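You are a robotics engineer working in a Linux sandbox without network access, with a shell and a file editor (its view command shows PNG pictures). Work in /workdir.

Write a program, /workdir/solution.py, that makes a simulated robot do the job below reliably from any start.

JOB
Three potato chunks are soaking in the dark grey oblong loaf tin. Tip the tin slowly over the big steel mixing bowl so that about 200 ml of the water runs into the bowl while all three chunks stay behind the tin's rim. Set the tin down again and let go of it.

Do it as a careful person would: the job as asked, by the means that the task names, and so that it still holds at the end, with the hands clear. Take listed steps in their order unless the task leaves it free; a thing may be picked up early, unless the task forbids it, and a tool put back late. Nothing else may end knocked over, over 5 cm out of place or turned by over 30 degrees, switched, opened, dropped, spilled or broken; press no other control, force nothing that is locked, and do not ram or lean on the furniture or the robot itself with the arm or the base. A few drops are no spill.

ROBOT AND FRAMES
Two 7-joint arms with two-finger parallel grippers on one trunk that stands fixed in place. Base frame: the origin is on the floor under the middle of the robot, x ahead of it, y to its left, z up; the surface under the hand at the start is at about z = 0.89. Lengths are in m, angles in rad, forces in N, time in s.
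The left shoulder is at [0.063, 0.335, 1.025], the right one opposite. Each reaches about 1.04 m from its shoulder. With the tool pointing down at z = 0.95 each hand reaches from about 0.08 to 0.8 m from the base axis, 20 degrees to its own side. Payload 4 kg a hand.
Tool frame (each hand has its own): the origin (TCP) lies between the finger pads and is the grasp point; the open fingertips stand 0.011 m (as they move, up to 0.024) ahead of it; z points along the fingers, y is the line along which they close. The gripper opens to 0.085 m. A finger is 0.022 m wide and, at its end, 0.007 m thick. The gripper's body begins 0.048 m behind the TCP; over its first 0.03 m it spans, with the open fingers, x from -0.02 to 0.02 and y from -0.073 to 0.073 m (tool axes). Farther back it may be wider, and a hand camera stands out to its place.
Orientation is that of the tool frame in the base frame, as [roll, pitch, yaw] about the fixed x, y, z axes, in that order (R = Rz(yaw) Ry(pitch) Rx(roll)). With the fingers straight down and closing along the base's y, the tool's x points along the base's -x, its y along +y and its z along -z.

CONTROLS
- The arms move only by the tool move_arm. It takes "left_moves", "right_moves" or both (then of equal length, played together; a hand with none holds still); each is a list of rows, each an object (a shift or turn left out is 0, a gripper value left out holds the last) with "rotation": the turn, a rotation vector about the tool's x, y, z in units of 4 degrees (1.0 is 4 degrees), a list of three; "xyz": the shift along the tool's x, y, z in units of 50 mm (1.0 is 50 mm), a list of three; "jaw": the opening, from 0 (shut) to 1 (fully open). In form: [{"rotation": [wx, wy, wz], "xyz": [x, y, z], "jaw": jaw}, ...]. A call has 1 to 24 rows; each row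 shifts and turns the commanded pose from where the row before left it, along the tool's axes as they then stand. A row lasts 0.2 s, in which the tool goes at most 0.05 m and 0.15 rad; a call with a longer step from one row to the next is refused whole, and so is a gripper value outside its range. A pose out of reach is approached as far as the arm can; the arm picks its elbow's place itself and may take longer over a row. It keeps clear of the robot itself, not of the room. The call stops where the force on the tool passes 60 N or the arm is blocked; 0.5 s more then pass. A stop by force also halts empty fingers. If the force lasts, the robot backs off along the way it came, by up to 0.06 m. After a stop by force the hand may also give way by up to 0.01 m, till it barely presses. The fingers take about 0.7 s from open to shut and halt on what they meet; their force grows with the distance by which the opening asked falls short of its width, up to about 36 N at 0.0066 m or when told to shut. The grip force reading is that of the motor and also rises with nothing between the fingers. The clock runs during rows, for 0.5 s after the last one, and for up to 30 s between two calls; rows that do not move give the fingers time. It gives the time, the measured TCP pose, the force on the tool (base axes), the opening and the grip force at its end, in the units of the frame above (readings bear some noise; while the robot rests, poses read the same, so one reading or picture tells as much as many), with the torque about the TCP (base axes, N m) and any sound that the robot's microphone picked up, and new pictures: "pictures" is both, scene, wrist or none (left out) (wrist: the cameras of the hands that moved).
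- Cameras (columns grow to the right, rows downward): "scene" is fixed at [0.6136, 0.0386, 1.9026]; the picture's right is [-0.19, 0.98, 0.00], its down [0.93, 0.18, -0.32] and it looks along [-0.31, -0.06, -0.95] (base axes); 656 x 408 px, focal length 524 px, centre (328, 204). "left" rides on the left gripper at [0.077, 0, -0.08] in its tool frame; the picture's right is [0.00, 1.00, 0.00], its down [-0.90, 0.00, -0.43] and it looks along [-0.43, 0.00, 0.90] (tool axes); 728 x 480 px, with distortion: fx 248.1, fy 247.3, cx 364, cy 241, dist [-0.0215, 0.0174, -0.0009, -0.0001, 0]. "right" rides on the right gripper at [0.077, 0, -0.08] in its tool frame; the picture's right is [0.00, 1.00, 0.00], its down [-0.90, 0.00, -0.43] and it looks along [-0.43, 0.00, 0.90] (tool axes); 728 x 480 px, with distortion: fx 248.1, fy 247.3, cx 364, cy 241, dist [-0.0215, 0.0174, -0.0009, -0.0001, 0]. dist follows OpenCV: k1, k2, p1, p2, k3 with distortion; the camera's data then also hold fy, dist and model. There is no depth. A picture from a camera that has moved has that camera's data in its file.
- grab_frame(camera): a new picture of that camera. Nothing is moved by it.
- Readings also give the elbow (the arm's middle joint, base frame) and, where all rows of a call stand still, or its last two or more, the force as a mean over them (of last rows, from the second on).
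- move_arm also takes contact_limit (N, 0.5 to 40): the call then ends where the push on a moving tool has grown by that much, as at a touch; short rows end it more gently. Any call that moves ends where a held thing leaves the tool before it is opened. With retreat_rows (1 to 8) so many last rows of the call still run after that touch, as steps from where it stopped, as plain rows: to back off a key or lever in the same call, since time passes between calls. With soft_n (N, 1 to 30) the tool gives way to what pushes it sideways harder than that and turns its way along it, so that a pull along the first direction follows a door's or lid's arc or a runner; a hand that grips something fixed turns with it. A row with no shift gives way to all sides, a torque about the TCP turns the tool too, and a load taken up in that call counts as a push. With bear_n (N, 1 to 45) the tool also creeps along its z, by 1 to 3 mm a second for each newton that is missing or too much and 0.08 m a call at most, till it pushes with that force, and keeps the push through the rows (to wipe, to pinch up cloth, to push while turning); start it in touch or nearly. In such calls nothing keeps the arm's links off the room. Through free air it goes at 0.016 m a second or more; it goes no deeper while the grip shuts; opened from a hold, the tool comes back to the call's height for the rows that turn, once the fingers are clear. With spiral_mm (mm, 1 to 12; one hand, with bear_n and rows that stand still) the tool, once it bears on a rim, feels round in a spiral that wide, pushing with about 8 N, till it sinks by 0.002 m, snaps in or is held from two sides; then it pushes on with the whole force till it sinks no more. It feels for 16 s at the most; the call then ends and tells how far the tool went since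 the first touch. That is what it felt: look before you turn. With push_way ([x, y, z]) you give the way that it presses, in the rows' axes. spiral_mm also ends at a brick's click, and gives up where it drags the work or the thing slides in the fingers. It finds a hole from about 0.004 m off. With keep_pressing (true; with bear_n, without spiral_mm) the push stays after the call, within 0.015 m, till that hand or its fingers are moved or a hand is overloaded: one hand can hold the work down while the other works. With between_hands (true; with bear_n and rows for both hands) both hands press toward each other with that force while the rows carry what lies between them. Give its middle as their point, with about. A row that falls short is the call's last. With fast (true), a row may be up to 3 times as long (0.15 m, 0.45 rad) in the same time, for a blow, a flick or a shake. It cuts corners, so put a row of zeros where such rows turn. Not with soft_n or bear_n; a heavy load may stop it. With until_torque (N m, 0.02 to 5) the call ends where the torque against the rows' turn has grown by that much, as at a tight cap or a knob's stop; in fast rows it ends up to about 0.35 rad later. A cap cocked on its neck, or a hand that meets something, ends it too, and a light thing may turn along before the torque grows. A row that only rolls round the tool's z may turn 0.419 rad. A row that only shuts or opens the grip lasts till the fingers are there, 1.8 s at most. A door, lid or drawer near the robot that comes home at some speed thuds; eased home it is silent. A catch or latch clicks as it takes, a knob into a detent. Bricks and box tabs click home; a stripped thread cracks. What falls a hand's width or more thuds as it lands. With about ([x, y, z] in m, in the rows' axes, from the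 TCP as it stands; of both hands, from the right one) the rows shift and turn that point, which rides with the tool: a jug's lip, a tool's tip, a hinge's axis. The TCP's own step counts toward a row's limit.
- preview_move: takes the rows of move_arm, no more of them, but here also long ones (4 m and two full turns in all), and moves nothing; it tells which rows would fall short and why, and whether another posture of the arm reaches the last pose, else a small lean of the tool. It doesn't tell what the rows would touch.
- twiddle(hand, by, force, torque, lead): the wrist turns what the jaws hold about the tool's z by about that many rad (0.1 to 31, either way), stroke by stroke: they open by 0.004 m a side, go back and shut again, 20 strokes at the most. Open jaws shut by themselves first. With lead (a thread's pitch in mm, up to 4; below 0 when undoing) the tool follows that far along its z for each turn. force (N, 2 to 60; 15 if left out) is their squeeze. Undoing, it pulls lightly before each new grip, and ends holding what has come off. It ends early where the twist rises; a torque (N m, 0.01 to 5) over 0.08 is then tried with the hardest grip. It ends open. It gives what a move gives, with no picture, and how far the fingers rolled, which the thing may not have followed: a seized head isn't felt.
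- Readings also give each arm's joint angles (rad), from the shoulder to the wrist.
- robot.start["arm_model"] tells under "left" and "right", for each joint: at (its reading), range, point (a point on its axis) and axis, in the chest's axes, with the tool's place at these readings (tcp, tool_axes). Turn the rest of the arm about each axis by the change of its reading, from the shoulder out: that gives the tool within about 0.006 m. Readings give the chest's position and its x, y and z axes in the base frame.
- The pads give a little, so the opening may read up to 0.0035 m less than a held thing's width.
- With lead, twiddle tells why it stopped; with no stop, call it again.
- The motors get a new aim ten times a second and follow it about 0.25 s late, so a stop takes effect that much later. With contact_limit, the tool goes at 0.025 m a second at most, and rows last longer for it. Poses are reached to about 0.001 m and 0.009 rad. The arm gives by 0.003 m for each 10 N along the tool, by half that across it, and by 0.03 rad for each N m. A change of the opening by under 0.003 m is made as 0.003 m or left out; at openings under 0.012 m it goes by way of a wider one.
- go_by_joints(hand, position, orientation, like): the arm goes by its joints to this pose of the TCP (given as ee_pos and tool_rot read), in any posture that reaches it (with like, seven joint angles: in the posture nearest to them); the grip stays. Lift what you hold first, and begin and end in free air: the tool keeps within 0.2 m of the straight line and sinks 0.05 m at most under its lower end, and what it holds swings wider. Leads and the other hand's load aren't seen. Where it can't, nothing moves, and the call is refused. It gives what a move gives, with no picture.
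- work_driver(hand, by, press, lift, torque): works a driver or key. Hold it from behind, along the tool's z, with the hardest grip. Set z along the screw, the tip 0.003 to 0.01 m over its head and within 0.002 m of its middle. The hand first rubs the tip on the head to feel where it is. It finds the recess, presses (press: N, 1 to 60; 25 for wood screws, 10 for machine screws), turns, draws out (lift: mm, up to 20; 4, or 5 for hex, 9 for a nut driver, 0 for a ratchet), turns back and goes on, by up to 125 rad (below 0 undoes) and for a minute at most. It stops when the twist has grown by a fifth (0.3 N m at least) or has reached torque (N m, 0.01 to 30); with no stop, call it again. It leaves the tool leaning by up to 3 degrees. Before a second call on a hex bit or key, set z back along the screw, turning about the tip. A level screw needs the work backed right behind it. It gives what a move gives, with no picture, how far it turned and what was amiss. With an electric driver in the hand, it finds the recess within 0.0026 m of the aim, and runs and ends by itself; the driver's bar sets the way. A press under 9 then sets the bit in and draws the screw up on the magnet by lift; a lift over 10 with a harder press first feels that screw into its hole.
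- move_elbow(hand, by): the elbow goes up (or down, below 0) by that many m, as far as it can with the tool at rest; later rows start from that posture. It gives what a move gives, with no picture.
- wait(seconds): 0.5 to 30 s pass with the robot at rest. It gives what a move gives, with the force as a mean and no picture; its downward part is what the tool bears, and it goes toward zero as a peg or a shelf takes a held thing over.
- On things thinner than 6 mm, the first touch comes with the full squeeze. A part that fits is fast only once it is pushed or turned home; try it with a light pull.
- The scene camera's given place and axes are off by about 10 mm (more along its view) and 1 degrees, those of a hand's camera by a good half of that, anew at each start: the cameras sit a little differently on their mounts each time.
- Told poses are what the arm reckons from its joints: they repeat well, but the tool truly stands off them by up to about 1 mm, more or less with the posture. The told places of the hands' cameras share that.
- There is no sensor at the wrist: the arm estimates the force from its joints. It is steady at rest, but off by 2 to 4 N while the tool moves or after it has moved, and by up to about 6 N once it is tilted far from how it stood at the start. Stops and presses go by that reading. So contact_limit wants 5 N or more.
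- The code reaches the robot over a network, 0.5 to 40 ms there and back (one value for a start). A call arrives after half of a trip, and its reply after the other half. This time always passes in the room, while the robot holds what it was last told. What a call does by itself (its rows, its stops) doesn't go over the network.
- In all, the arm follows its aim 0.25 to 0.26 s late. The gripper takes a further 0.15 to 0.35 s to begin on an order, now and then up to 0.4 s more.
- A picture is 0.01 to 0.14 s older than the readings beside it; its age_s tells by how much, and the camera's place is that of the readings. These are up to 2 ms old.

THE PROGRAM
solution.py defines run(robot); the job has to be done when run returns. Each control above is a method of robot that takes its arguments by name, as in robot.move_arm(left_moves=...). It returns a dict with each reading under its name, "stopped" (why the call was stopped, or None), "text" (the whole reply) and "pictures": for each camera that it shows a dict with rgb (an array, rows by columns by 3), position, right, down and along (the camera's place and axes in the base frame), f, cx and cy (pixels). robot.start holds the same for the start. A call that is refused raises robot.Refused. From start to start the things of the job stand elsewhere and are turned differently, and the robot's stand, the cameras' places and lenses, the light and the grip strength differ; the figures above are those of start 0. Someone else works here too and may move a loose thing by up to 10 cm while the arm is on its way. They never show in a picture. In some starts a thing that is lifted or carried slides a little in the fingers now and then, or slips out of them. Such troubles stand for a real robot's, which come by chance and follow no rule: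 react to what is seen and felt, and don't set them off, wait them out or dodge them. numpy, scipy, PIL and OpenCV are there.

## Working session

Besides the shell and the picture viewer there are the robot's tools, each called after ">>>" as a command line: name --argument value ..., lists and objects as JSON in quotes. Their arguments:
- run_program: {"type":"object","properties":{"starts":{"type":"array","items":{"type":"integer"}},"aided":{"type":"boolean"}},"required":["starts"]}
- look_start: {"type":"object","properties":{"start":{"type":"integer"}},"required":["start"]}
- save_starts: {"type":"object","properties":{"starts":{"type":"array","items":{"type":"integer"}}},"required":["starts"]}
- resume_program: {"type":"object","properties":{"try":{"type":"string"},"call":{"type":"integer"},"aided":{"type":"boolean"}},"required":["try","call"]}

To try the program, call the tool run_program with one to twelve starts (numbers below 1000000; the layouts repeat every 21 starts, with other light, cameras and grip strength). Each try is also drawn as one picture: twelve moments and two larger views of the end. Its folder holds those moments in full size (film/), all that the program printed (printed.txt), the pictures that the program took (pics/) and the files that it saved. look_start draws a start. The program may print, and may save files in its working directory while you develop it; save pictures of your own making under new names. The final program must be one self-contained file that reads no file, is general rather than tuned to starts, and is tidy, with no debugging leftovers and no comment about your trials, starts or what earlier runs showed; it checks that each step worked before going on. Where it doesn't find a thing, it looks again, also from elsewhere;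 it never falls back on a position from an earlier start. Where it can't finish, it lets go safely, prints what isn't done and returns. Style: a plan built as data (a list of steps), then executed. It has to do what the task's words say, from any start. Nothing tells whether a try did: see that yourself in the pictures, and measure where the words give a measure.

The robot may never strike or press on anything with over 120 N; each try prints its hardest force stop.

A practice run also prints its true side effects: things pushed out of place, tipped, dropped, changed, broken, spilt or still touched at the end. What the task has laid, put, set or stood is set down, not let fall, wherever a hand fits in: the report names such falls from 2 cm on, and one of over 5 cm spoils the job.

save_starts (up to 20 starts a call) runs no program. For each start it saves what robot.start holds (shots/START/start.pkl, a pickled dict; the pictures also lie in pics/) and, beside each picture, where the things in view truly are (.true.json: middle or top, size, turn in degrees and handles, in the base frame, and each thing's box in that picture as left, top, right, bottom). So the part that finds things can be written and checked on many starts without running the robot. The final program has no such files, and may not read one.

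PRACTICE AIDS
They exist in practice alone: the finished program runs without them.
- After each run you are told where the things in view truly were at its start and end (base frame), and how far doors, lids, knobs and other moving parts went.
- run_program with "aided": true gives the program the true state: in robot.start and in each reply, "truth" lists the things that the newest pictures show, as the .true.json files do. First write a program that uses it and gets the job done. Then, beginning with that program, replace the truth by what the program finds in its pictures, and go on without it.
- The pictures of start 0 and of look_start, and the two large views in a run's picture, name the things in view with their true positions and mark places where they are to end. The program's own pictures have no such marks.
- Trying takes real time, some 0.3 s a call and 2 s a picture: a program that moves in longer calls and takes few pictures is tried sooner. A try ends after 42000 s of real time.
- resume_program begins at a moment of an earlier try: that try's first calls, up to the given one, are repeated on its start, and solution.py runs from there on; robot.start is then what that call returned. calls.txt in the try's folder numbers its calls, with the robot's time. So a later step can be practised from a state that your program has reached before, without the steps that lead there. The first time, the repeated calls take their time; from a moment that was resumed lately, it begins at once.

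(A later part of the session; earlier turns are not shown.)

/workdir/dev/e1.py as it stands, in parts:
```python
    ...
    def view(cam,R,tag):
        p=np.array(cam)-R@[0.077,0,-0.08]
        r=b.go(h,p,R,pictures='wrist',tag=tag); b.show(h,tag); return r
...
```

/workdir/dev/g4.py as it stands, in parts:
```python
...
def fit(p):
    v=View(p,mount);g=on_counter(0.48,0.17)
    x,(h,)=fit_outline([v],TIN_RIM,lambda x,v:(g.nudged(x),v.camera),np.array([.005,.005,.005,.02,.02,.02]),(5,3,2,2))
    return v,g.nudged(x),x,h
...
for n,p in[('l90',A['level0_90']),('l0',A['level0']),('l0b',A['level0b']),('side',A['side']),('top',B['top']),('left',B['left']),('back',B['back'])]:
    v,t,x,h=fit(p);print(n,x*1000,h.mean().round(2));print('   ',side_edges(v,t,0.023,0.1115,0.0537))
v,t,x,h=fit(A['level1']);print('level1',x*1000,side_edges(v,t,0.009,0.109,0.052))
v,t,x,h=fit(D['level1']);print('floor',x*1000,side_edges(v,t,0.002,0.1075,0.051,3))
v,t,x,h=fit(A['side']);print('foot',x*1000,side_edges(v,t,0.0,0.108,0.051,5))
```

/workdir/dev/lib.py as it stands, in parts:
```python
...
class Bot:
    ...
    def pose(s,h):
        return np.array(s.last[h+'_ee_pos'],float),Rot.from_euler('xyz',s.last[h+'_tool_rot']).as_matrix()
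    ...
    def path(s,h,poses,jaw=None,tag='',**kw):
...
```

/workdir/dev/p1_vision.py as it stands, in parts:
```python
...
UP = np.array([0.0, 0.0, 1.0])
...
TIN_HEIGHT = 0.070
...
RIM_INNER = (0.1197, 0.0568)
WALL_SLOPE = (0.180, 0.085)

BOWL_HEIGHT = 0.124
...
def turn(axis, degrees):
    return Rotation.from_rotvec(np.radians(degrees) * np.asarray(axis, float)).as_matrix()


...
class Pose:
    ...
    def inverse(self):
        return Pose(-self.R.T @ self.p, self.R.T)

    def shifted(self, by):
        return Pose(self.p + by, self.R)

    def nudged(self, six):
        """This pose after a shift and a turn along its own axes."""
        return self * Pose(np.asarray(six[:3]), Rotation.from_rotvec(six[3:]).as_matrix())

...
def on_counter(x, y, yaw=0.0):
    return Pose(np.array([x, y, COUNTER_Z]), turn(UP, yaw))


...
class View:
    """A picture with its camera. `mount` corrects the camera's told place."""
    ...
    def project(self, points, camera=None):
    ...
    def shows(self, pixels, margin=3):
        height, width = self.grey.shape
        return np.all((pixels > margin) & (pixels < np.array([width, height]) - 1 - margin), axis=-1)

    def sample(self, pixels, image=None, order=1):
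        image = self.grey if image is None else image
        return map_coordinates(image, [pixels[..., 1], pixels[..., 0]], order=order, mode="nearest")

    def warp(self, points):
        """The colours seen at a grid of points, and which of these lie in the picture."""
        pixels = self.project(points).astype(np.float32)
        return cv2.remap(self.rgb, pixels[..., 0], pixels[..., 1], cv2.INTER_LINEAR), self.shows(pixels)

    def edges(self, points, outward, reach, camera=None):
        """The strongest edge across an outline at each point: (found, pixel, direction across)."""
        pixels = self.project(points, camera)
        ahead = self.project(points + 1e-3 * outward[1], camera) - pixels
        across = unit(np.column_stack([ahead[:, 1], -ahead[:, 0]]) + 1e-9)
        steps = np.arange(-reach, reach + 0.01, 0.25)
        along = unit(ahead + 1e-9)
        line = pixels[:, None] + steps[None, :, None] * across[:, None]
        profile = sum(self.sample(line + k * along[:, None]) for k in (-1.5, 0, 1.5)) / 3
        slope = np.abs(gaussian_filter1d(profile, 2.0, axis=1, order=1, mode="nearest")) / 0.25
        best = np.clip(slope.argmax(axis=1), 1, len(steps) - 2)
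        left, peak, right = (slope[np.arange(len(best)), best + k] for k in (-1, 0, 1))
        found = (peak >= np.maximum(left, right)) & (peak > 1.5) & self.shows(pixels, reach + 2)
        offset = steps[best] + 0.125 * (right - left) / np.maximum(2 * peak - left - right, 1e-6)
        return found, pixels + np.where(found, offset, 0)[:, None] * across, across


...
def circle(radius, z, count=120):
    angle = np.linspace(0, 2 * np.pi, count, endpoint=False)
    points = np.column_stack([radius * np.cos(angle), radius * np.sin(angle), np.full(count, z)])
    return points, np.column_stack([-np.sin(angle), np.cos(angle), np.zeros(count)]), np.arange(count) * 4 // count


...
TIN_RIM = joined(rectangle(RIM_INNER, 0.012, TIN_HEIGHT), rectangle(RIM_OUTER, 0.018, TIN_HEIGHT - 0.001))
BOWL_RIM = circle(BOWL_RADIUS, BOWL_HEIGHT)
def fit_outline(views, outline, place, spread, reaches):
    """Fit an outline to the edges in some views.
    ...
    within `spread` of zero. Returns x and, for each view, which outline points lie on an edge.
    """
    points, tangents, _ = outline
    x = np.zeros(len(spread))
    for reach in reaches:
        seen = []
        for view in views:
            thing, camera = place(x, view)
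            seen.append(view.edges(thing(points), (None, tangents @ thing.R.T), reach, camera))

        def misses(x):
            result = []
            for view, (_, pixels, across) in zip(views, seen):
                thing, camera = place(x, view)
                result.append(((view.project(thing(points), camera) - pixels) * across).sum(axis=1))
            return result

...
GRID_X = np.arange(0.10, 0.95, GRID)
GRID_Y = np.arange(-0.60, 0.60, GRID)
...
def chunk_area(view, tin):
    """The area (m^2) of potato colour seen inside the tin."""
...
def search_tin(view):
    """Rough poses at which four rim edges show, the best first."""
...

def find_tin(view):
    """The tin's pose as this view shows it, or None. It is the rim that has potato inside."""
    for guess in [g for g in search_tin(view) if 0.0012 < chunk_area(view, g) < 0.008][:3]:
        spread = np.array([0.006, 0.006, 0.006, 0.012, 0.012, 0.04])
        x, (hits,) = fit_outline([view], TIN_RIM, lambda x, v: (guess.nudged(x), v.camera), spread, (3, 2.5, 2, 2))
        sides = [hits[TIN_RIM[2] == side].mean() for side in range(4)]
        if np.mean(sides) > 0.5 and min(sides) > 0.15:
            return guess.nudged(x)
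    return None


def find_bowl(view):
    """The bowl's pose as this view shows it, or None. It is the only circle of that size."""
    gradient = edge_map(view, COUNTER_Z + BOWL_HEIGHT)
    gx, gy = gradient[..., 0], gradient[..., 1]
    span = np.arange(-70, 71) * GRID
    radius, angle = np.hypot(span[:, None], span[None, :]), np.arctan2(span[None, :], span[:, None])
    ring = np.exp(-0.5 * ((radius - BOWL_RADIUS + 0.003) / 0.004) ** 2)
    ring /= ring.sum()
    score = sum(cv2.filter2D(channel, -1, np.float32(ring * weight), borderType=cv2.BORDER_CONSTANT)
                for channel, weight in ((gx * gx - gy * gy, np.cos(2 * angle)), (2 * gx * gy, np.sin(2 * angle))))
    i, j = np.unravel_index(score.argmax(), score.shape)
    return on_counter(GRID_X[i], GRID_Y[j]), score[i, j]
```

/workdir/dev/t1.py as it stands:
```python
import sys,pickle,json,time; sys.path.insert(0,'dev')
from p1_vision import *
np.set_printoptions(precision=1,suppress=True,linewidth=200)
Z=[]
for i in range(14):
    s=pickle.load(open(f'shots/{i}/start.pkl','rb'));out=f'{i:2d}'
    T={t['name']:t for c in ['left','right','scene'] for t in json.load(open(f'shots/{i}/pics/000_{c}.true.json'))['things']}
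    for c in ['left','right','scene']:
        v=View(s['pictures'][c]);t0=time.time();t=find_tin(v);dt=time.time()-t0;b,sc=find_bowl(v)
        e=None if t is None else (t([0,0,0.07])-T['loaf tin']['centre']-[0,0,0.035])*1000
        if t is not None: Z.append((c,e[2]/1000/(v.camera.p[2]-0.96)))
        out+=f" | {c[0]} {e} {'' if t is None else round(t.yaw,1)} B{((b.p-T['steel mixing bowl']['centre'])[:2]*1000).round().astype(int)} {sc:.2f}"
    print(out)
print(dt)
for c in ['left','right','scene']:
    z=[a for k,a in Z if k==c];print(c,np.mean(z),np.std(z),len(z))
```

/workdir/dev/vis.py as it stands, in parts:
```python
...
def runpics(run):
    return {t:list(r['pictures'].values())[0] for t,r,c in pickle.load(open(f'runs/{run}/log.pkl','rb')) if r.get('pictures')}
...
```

View /workdir/dev/m.png

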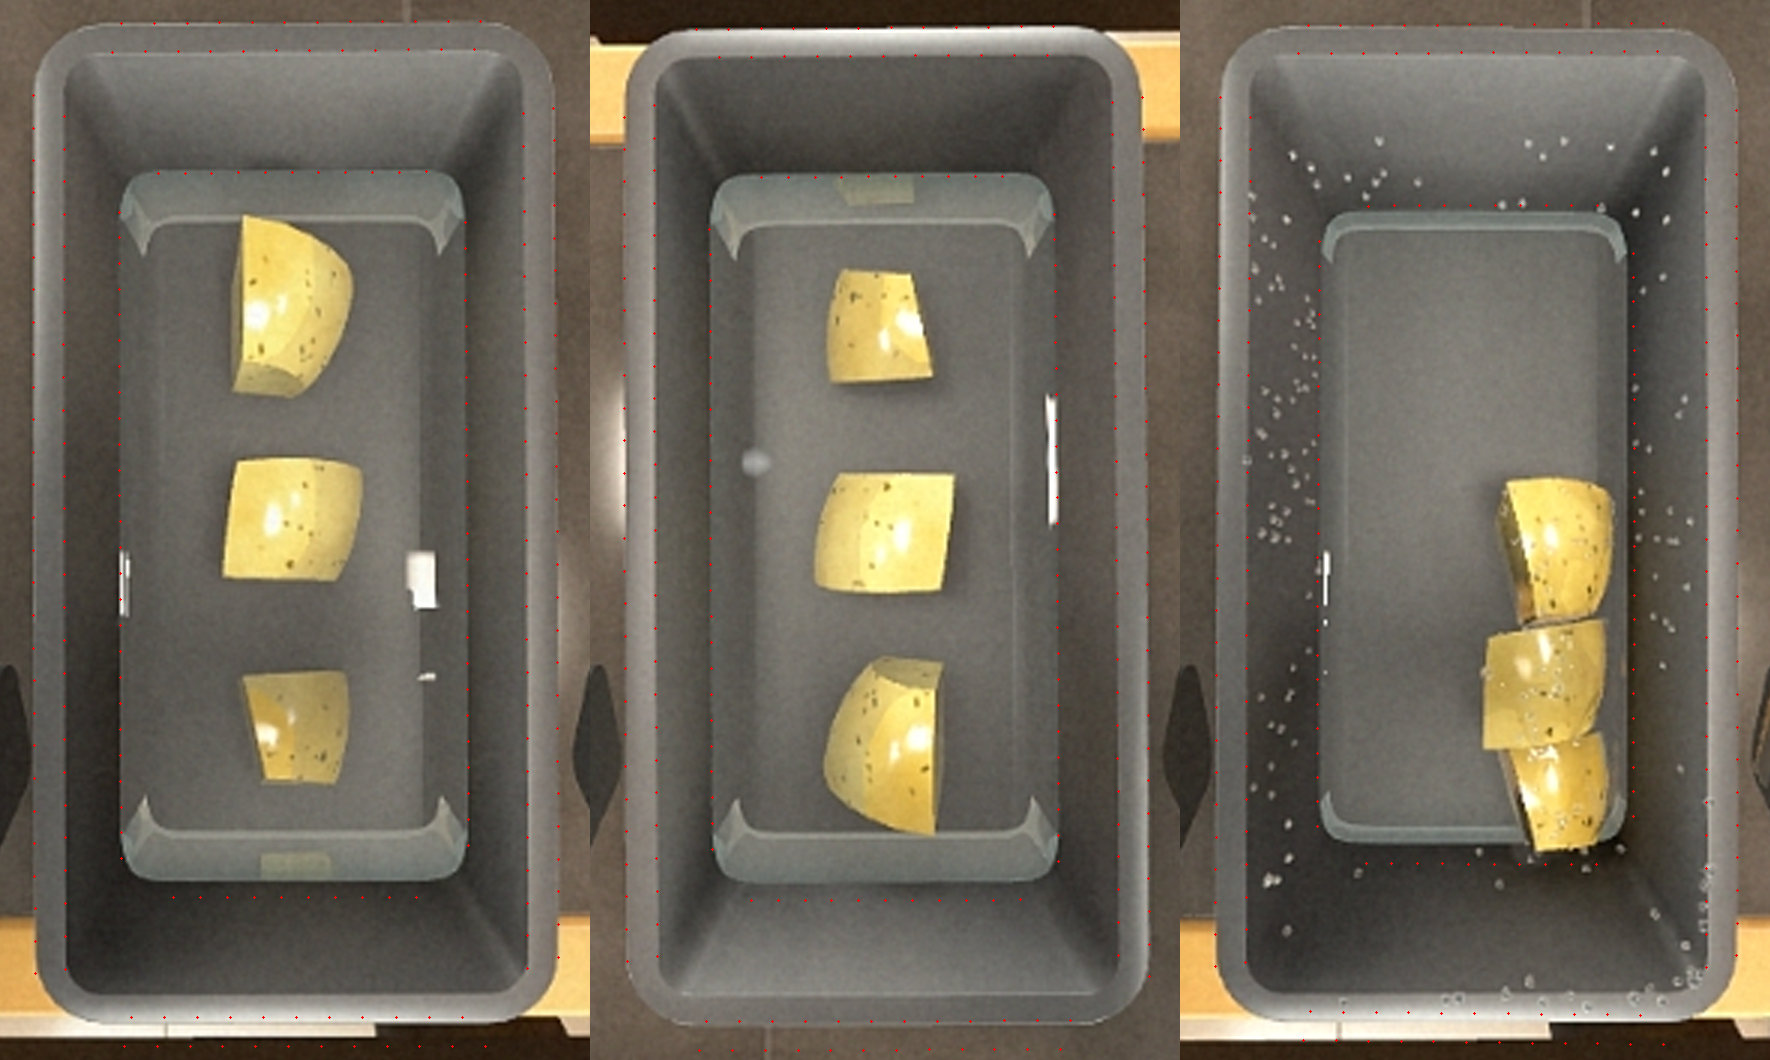

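```bash
cd /workdir; sed -i 's/^RIM_OUTER = .*/RIM_OUTER = (0.125, 0.065)/; s/^RIM_INNER = .*/RIM_INNER = (0.117, 0.057)/' dev/p1_vision.py
sed -i 's/0.023,0.1115,0.0537/0.023,0.1095,0.0537/; s/0.009,0.109,0.052/0.009,0.105,0.051/; s/0.002,0.1075,0.051,3/0.002,0.103,0.049,3/; s/0.0,0.108,0.051,5/0.0,0.105,0.049,5/; s/(5,3,2,2)/(4,3,2,2)/' dev/g4.py; python3 dev/g4.py 2>&1 | grep -v -i warn; python3 dev/t1.py | tail -3
```

```text
l90 [ 0.18 -2.34 -0.45  3.53  4.06 -0.72] 0.88
    b+  53.46 (k= 0.21,sd 0.26) b-  53.89 (k= 0.25,sd 0.15) a+ 110.19 (k= 0.47,sd 0.17) a- 110.76 (k= 0.48,sd 0.08)
l0 [ 2.49  1.26 -0.75  3.51  5.89  0.05] 1.0
    b+  53.54 (k= 0.22,sd 0.15) b-  53.82 (k= 0.25,sd 0.10) a+ 110.73 (k= 0.50,sd 0.06) a- 110.37 (k= 0.46,sd 0.05)
l0b [ 2.37  1.34 -0.73  2.92  6.13  1.92] 0.91
    b+  56.00 (k= 0.48,sd 0.24) b-  51.63 (k= 0.02,sd 0.04) a+ 111.05 (k= 0.54,sd 0.10) a- 111.03 (k= 0.50,sd 0.07)
side [ 2.5  -0.18 -0.63 -4.24 -4.28  8.64] 0.62
    b+  52.61 (k=-0.98,sd 1.29) b-  57.43 (k= 1.98,sd 2.38) a+ 109.44 (k= 1.00,sd 2.38) a- 108.98 (k= 0.99,sd 3.93)
top [-2.85 -0.21 -0.67 -1.58 -1.29 -0.04] 0.99
    b+  53.67 (k= 0.24,sd 0.20) b-  53.67 (k= 0.22,sd 0.07) a+ 110.12 (k= 0.46,sd 0.20) a- 111.08 (k= 0.50,sd 0.04)
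left [-2.86 -0.51 -0.21 -0.61 -1.15 -0.09] 0.86
    b+  53.88 (k=-0.29,sd 0.12) b-  52.73 (k= 0.88,sd 3.49) a+ 111.44 (k= 0.59,sd 0.11) a- 112.31 (k= 0.63,sd 0.05)
back [-3.08  0.25 -1.34 -1.6  -0.68  0.2 ] 0.97
    b+  54.06 (k= 0.27,sd 0.16) b-  53.79 (k= 0.24,sd 0.11) a+ 109.02 (k= 0.78,sd 0.19) a- 108.49 (k= 0.25,sd 0.06)
level1 [ 3.05  0.68 -0.84  5.36  6.51 -3.44] b+  50.20 (k= 0.18,sd 0.28) b-  50.98 (k= 0.23,sd 0.04) a+ 104.97 (k= 0.45,sd 0.17) a- 104.46 (k= 0.40,sd 0.12)
floor [ 2.37  1.6  -0.44  2.67  6.38 -2.55] b+  47.62 (k= 0.18,sd 1.23) b-  47.09 (k= 0.20,sd 1.13) a+ 101.74 (k= 0.42,sd 0.32) a- 104.45 (k= 0.40,sd 1.45)
foot [ 2.5  -0.18 -0.63 -4.24 -4.28  8.64] b+  45.42 (k=-0.86,sd 0.09) b-  43.63 (k= 1.53,sd 0.98) a+    nan (k=  nan,sd 0.56) a-    nan (k=  nan,sd 1.33)
left 0.006611853213277966 0.020631883881267694 14
right 0.0015550123530034296 0.010692371618422607 14
scene -0.0013433584190925684 0.01045324775490351 14
```

```bash
cd /workdir
cat > dev/g6.py <<'E'
import sys,pickle; sys.path.insert(0,'dev')
from p1_vision import *
from vis import runpics
np.set_printoptions(precision=2,suppress=True,linewidth=200)
A=runpics('005_start2');D=runpics('004_start2')
ims=[]
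for n,p,c,m in[('bowl0',A['bowl0'],(0.513,-0.146),0),('bowl1',A['bowl1'],(0.516,-0.142),0),('bowl1b',A['bowl1b'],(0.516,-0.142),0),('r4',D['bowl'],(0.513,-0.146),0)]:
    v=View(p);g=on_counter(*c)
    x,(h,)=fit_outline([v],BOWL_RIM,lambda x,v:(g.nudged(x),v.camera),np.array([.005,.005,.005,.005,.005,.001]),(8,5,3,2))
    b=g.nudged(x);print(n,x*1000,h.mean())
    ang=np.linspace(0,2*np.pi,360,endpoint=False)
    rs=np.arange(0.11,0.14,0.00025)
    P=np.stack(np.broadcast_arrays(rs[:,None]*np.cos(ang),rs[:,None]*np.sin(ang),0.124),-1)
    a=v.warp(b(P))[0]
    rs=np.arange(0.04,0.09,0.00025)
    P=np.stack(np.broadcast_arrays(rs[:,None]*np.cos(ang),rs[:,None]*np.sin(ang),0.025),-1)
    w=v.warp(b(P))[0]
    ims.append(np.vstack([a,w*0+255][:1]+[np.full((3,360,3),255,np.uint8),w]))
    cc=b.inverse()(v.camera.p);print('  cam',cc*1000)
cv2.imwrite('dev/m.png',cv2.resize(np.hstack(ims)[:,:,::-1],None,fx=1.3,fy=2))
# silhouette from the side
v=View(A['bowlside'],np.array([-0.0003,0.0005,0.0028,0.0064,-0.002,0.004]));g=on_counter(0.516,-0.142)
im=cv2.resize(v.rgb[:,:,::-1],None,fx=3,fy=3,interpolation=cv2.INTER_CUBIC)
for z in[0.002,0.01,0.02,0.03,0.045,0.06,0.08,0.1,0.12]:
    r=0.045+0.076*np.sqrt(1-(1-z/0.124)**2)
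    for u in v.project(g(circle(r,z)[0])): cv2.circle(im,tuple(np.round(u*3+1).astype(int)),1,(0,0,255),-1)
for u in v.project(g(BOWL_RIM[0])): cv2.circle(im,tuple(np.round(u*3+1).astype(int)),1,(0,255,0),-1)
cv2.imwrite('dev/m2.png',cv2.rotate(im[330:1110,860:1360],cv2.ROTATE_90_COUNTERCLOCKWISE))
E
python3 dev/g6.py
```

```text
bowl0 [-2.66  0.5  -9.76 -0.64 -0.32  0.  ] 0.825
  cam [  2.56  -1.91 322.25]
bowl1 [  0.98   2.34 -10.12   2.68   0.29  -0.  ] 0.8833333333333333
  cam [ -3.27  -6.67 322.04]
bowl1b [ 0.98  5.46 -8.03 -0.67 -4.1  -0.  ] 0.8583333333333333
  cam [  -2.09 -110.16  290.07]
r4 [ -0.02  -1.24 -10.36   3.45  -0.04   0.  ] 0.7833333333333333
  cam [-37.17 -36.98 341.49]
```

View /workdir/dev/m.png

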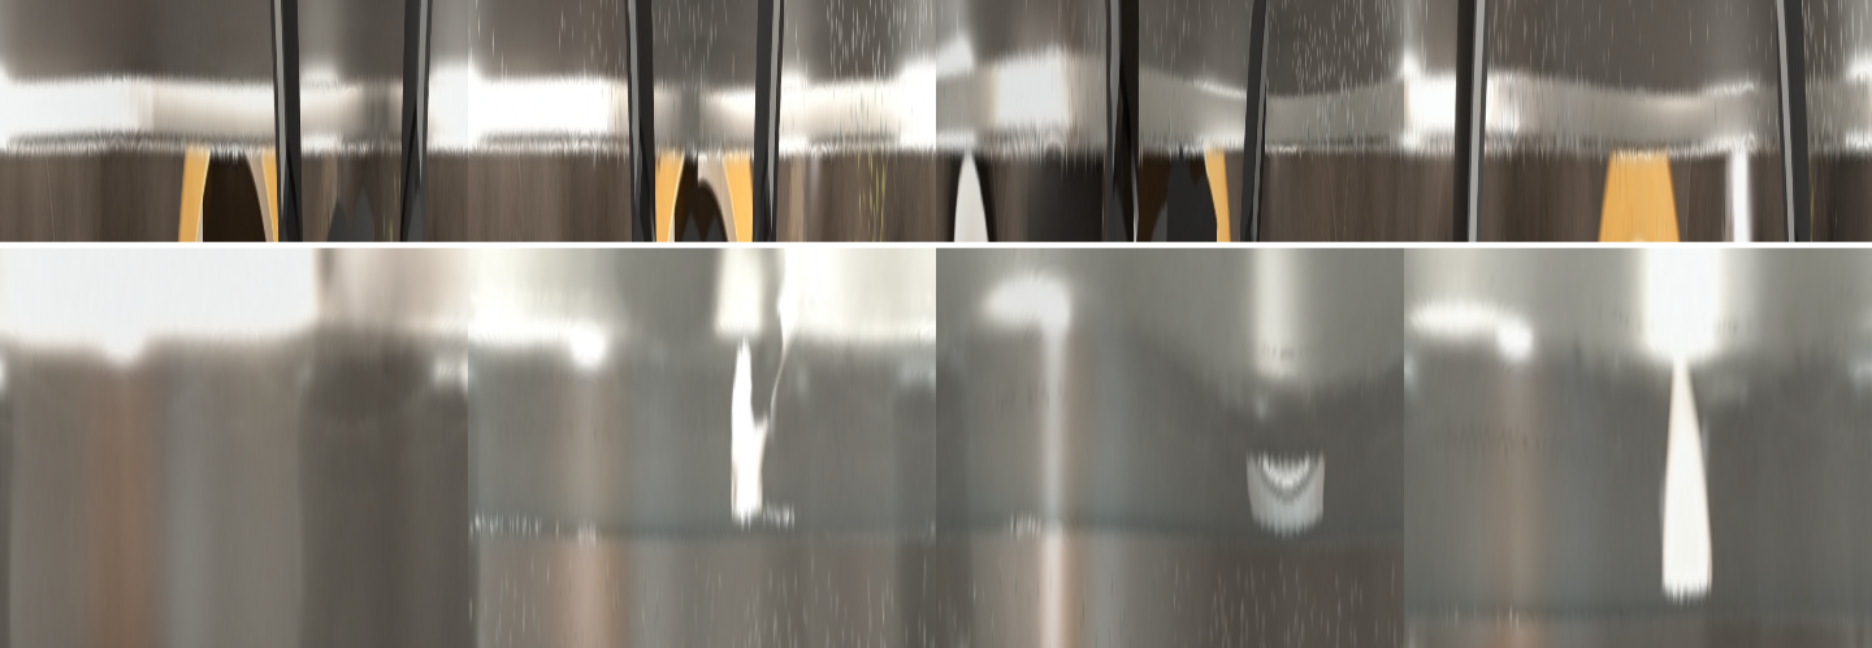

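View /workdir/dev/m2.png

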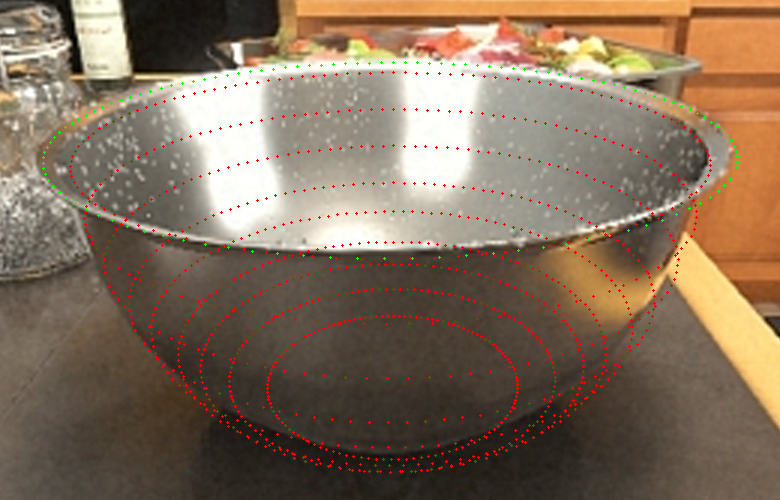

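```bash
cd /workdir; python3 - <<'E'
s=open('dev/p1_vision.py').read()
s=s.replace("WALL_SLOPE = (0.180, 0.085)","FLOOR_HALF = (0.0965, 0.0466)\nFLOOR_Z = 0.002")
s=s.replace('''    def edges(self, points, outward, reach, camera=None):''','''    def edges(self, points, tangents, reach, camera=None):''').replace("1e-3 * outward[1]","1e-3 * tangents").replace("(None, tangents @ thing.R.T)","tangents @ thing.R.T")
s=s.replace("found = (peak >= np.maximum(left, right)) & (peak > 1.5) & self.shows(pixels, reach + 2)","found = (np.abs(steps[best]) < reach - 0.6) & (peak > 1.5) & self.shows(pixels, reach + 2)")
i=s.index("def find_tin(view):");j=s.index("def find_bowl(view):")
s=s[:i]+'''def refine_tin(view, guess):
    """The tin's pose near a guess, or None. Shifted starts keep the rim's two edges from being swapped."""
    spread = np.array([0.006, 0.006, 0.006, 0.012, 0.012, 0.04])
    best, best_share = None, 0.5
    for dx, dy, dz in ((0, 0, 0), (0, 0, 1), (0, 0, -1), (1, 0, 0), (-1, 0, 0), (0, 1, 0), (0, -1, 0)):
        start = guess.nudged([0.003 * dx, 0.003 * dy, 0.007 * dz, 0, 0, 0])
        x, (hits,) = fit_outline([view], TIN_RIM, lambda x, v: (start.nudged(x), v.camera), spread, (3.5, 2.5, 2))
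        sides = [hits[TIN_RIM[2] == side].mean() for side in range(4)]
        if np.mean(sides) > best_share and min(sides) > 0.15:
            best, best_share = start.nudged(x), np.mean(sides)
        if best_share > 0.9:
            break
    return best


def find_tin(view):
    """The tin's pose as this view shows it, or None. It is the rim that has potato inside."""
    for guess in [g for g in search_tin(view) if 0.0012 < chunk_area(view, g) < 0.008][:2]:
        tin = refine_tin(view, guess)
        if tin is not None:
            return tin
    return None


'''+s[j:]
s=s.replace('''    return on_counter(GRID_X[i], GRID_Y[j]), score[i, j]
''','''    return refine_bowl(view, on_counter(GRID_X[i], GRID_Y[j])) if score[i, j] > 0.18 else None


def refine_bowl(view, guess):
    """The bowl's pose near a guess, or None. The rim's outer edge is the largest circle that fits."""
    points = BOWL_RIM[0]
    sight = view.camera.p - guess([0, 0, BOWL_HEIGHT])
    spread = np.array([0.004, 0.004, 0.004])
    fits = []
    for nearer in np.arange(-0.06, 0.061, 0.02):
        start = guess.shifted(nearer * sight)
        x, (hits,) = fit_outline([view], BOWL_RIM, lambda x, v: (start.shifted(x), v.camera), spread, (3.5, 2))
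        fits.append((hits.mean(), start.shifted(x)))
    most = max(share for share, _ in fits)
    if most < 0.35:
        return None
    return max((pose for share, pose in fits if share > 0.8 * most), key=lambda pose: pose.p[2])


# ---------------------------------------------------------------- measuring the water

def cavity_half(z):
    """Half length and half width of the tin's inside at the height z."""
    share = np.asarray(z) / TIN_HEIGHT
    return [floor + (rim - floor) * share for floor, rim in zip(FLOOR_HALF, RIM_INNER)]


def cavity_cells(size=0.002):
    axes = [np.arange(-half + size / 2, half, size) for half in RIM_INNER]
    x, y, z = np.meshgrid(*axes, np.arange(FLOOR_Z + size / 2, TIN_HEIGHT, size), indexing="ij")
    a, b = cavity_half(z)
    weight = np.clip((a - np.abs(x)) / size + 0.5, 0, 1) * np.clip((b - np.abs(y)) / size + 0.5, 0, 1)
    inside = weight > 0
    return np.column_stack([x[inside], y[inside], z[inside]]), weight[inside] * size ** 3 * 1e6, size


CELLS, CELL_ML, CELL_SIZE = cavity_cells()
LIP = np.array([-RIM_INNER[0] + 0.002, -RIM_INNER[1] + 0.004, TIN_HEIGHT])
LIP_HEAD = 0.001


def volume_below(up, level):
    """The ml of the tin's inside that lie under a plane."""
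    return float(CELL_ML @ np.clip((level - CELLS @ up) / CELL_SIZE + 0.5, 0, 1))


def volume_kept(R):
    """The ml that the tin, turned by R, holds behind its lip."""
    return volume_below(R[2], LIP @ R[2] + LIP_HEAD)


def water_tone(view):
    """An image in which water stands out from grey metal: it is lighter and a little greener."""
    r, g, b = np.moveaxis(np.log(view.rgb.astype(np.float32) + 10), -1, 0)
    return gaussian_filter((r + g + b) / 3, 0.6), gaussian_filter((g + b) / 2 - r, 0.8)


def water_level(view, tin):
    """The height of the water's edge on the walls of the standing tin, or None."""
    light, green = water_tone(view)
    heights = np.arange(0.006, 0.060, 0.0002)
    half = cavity_half(heights[:, None])
    steps, weights = [], []
    for axis, sign in ((0, 1), (0, -1), (1, 1), (1, -1)):
        run = np.linspace(-1, 1, 41) * (half[1 - axis] - 0.014)
        wall = np.empty(run.shape + (3,))
        wall[..., axis], wall[..., 1 - axis], wall[..., 2] = sign * half[axis], run, heights[:, None]
        pixels = view.project(tin(wall))
        pitch = np.linalg.norm(pixels[-1, 20] - pixels[0, 20]) / len(heights)
        tone = view.sample(pixels, light + green, order=3)
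        steps.append(np.median(-gaussian_filter1d(tone, 0.5 / pitch, axis=0, order=1, mode="nearest"), axis=1) / pitch)
        weights.append(pitch ** 2)
    steps, weights = np.array(steps), np.array(weights)
    agreement = np.log(np.clip(steps, 0.004, 0.08)).mean(axis=0)
    best = agreement.argmax()
    if agreement[best] < np.log(0.015):
        return None
    near = np.abs(heights - heights[best]) < 0.0025
    weights = weights * np.clip(steps[:, near].max(axis=1), 0.001, 0.04)
    return float(np.average(heights[near][steps[:, near].argmax(axis=1)], weights=weights))
''').replace('''    points = BOWL_RIM[0]
    sight''','''    sight''')
open('dev/p1_vision.py','w').write(s)
E
cat > dev/t2.py <<'E'
import sys,pickle,time; sys.path.insert(0,'dev')
from p1_vision import *
from vis import runpics
np.set_printoptions(precision=1,suppress=True,linewidth=200)
A=runpics('005_start2');B=runpics('002_start2');D=runpics('004_start2')
for n,p in[('l90',A['level0_90']),('l0',A['level0']),('l0b',A['level0b']),('top',B['top']),('back',B['back']),('l1',A['level1']),('empty',D['level1'])]:
    t0=time.time();v=View(p);t=find_tin(v);z=water_level(v,t);print(n,t.p*1000,z,z and volume_below(UP,z),round(time.time()-t0,1))
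for n in['bowl0','bowl1','bowl1b']:
    t0=time.time();print(n,find_bowl(View(A[n])).p*1000,round(time.time()-t0,1))
def tl(d,az): return turn([np.sin(np.radians(az)),-np.cos(np.radians(az)),0],d)
for az in(0,8,12,25):print(az,[(d,round(volume_kept(tl(d,az)))) for d in range(18,52,4)])
E
python3 dev/t2.py
```

```text
l90 [476.7 168.8 891.5] 0.03272665697256064 614.5074836215554 0.8
l0 [481.4 167.8 891.2] 0.03269501257873231 613.8153873068843 0.8
l0b [481.5 167.4 890.1] 0.03267323813723218 613.3391572739099 0.8
top [478.3 173.3 891.3] 0.03272811938218347 614.5394680645504 0.5
back [477.3 173.8 890.8] 0.0326830853238445 613.5545256453584 0.6
l1 [482.  167.2 891.2] 0.016850204840686323 283.1206169625317 0.5
empty [481.3 168.1 891.5] 0.017781364505864834 301.68871282658984 0.8
bowl0 [ 510.3 -150.   882.2] 0.1
bowl1 [ 513.5 -139.   884.5] 0.1
bowl1b [ 516.9 -136.4  881.9] 0.1
0 [(18, 684), (22, 540), (26, 439), (30, 363), (34, 303), (38, 255), (42, 215), (46, 180), (50, 150)]
8 [(18, 639), (22, 494), (26, 392), (30, 315), (34, 256), (38, 207), (42, 167), (46, 133), (50, 103)]
12 [(18, 623), (22, 476), (26, 373), (30, 296), (34, 236), (38, 188), (42, 148), (46, 115), (50, 86)]
25 [(18, 596), (22, 441), (26, 333), (30, 253), (34, 192), (38, 145), (42, 107), (46, 76), (50, 53)]
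```

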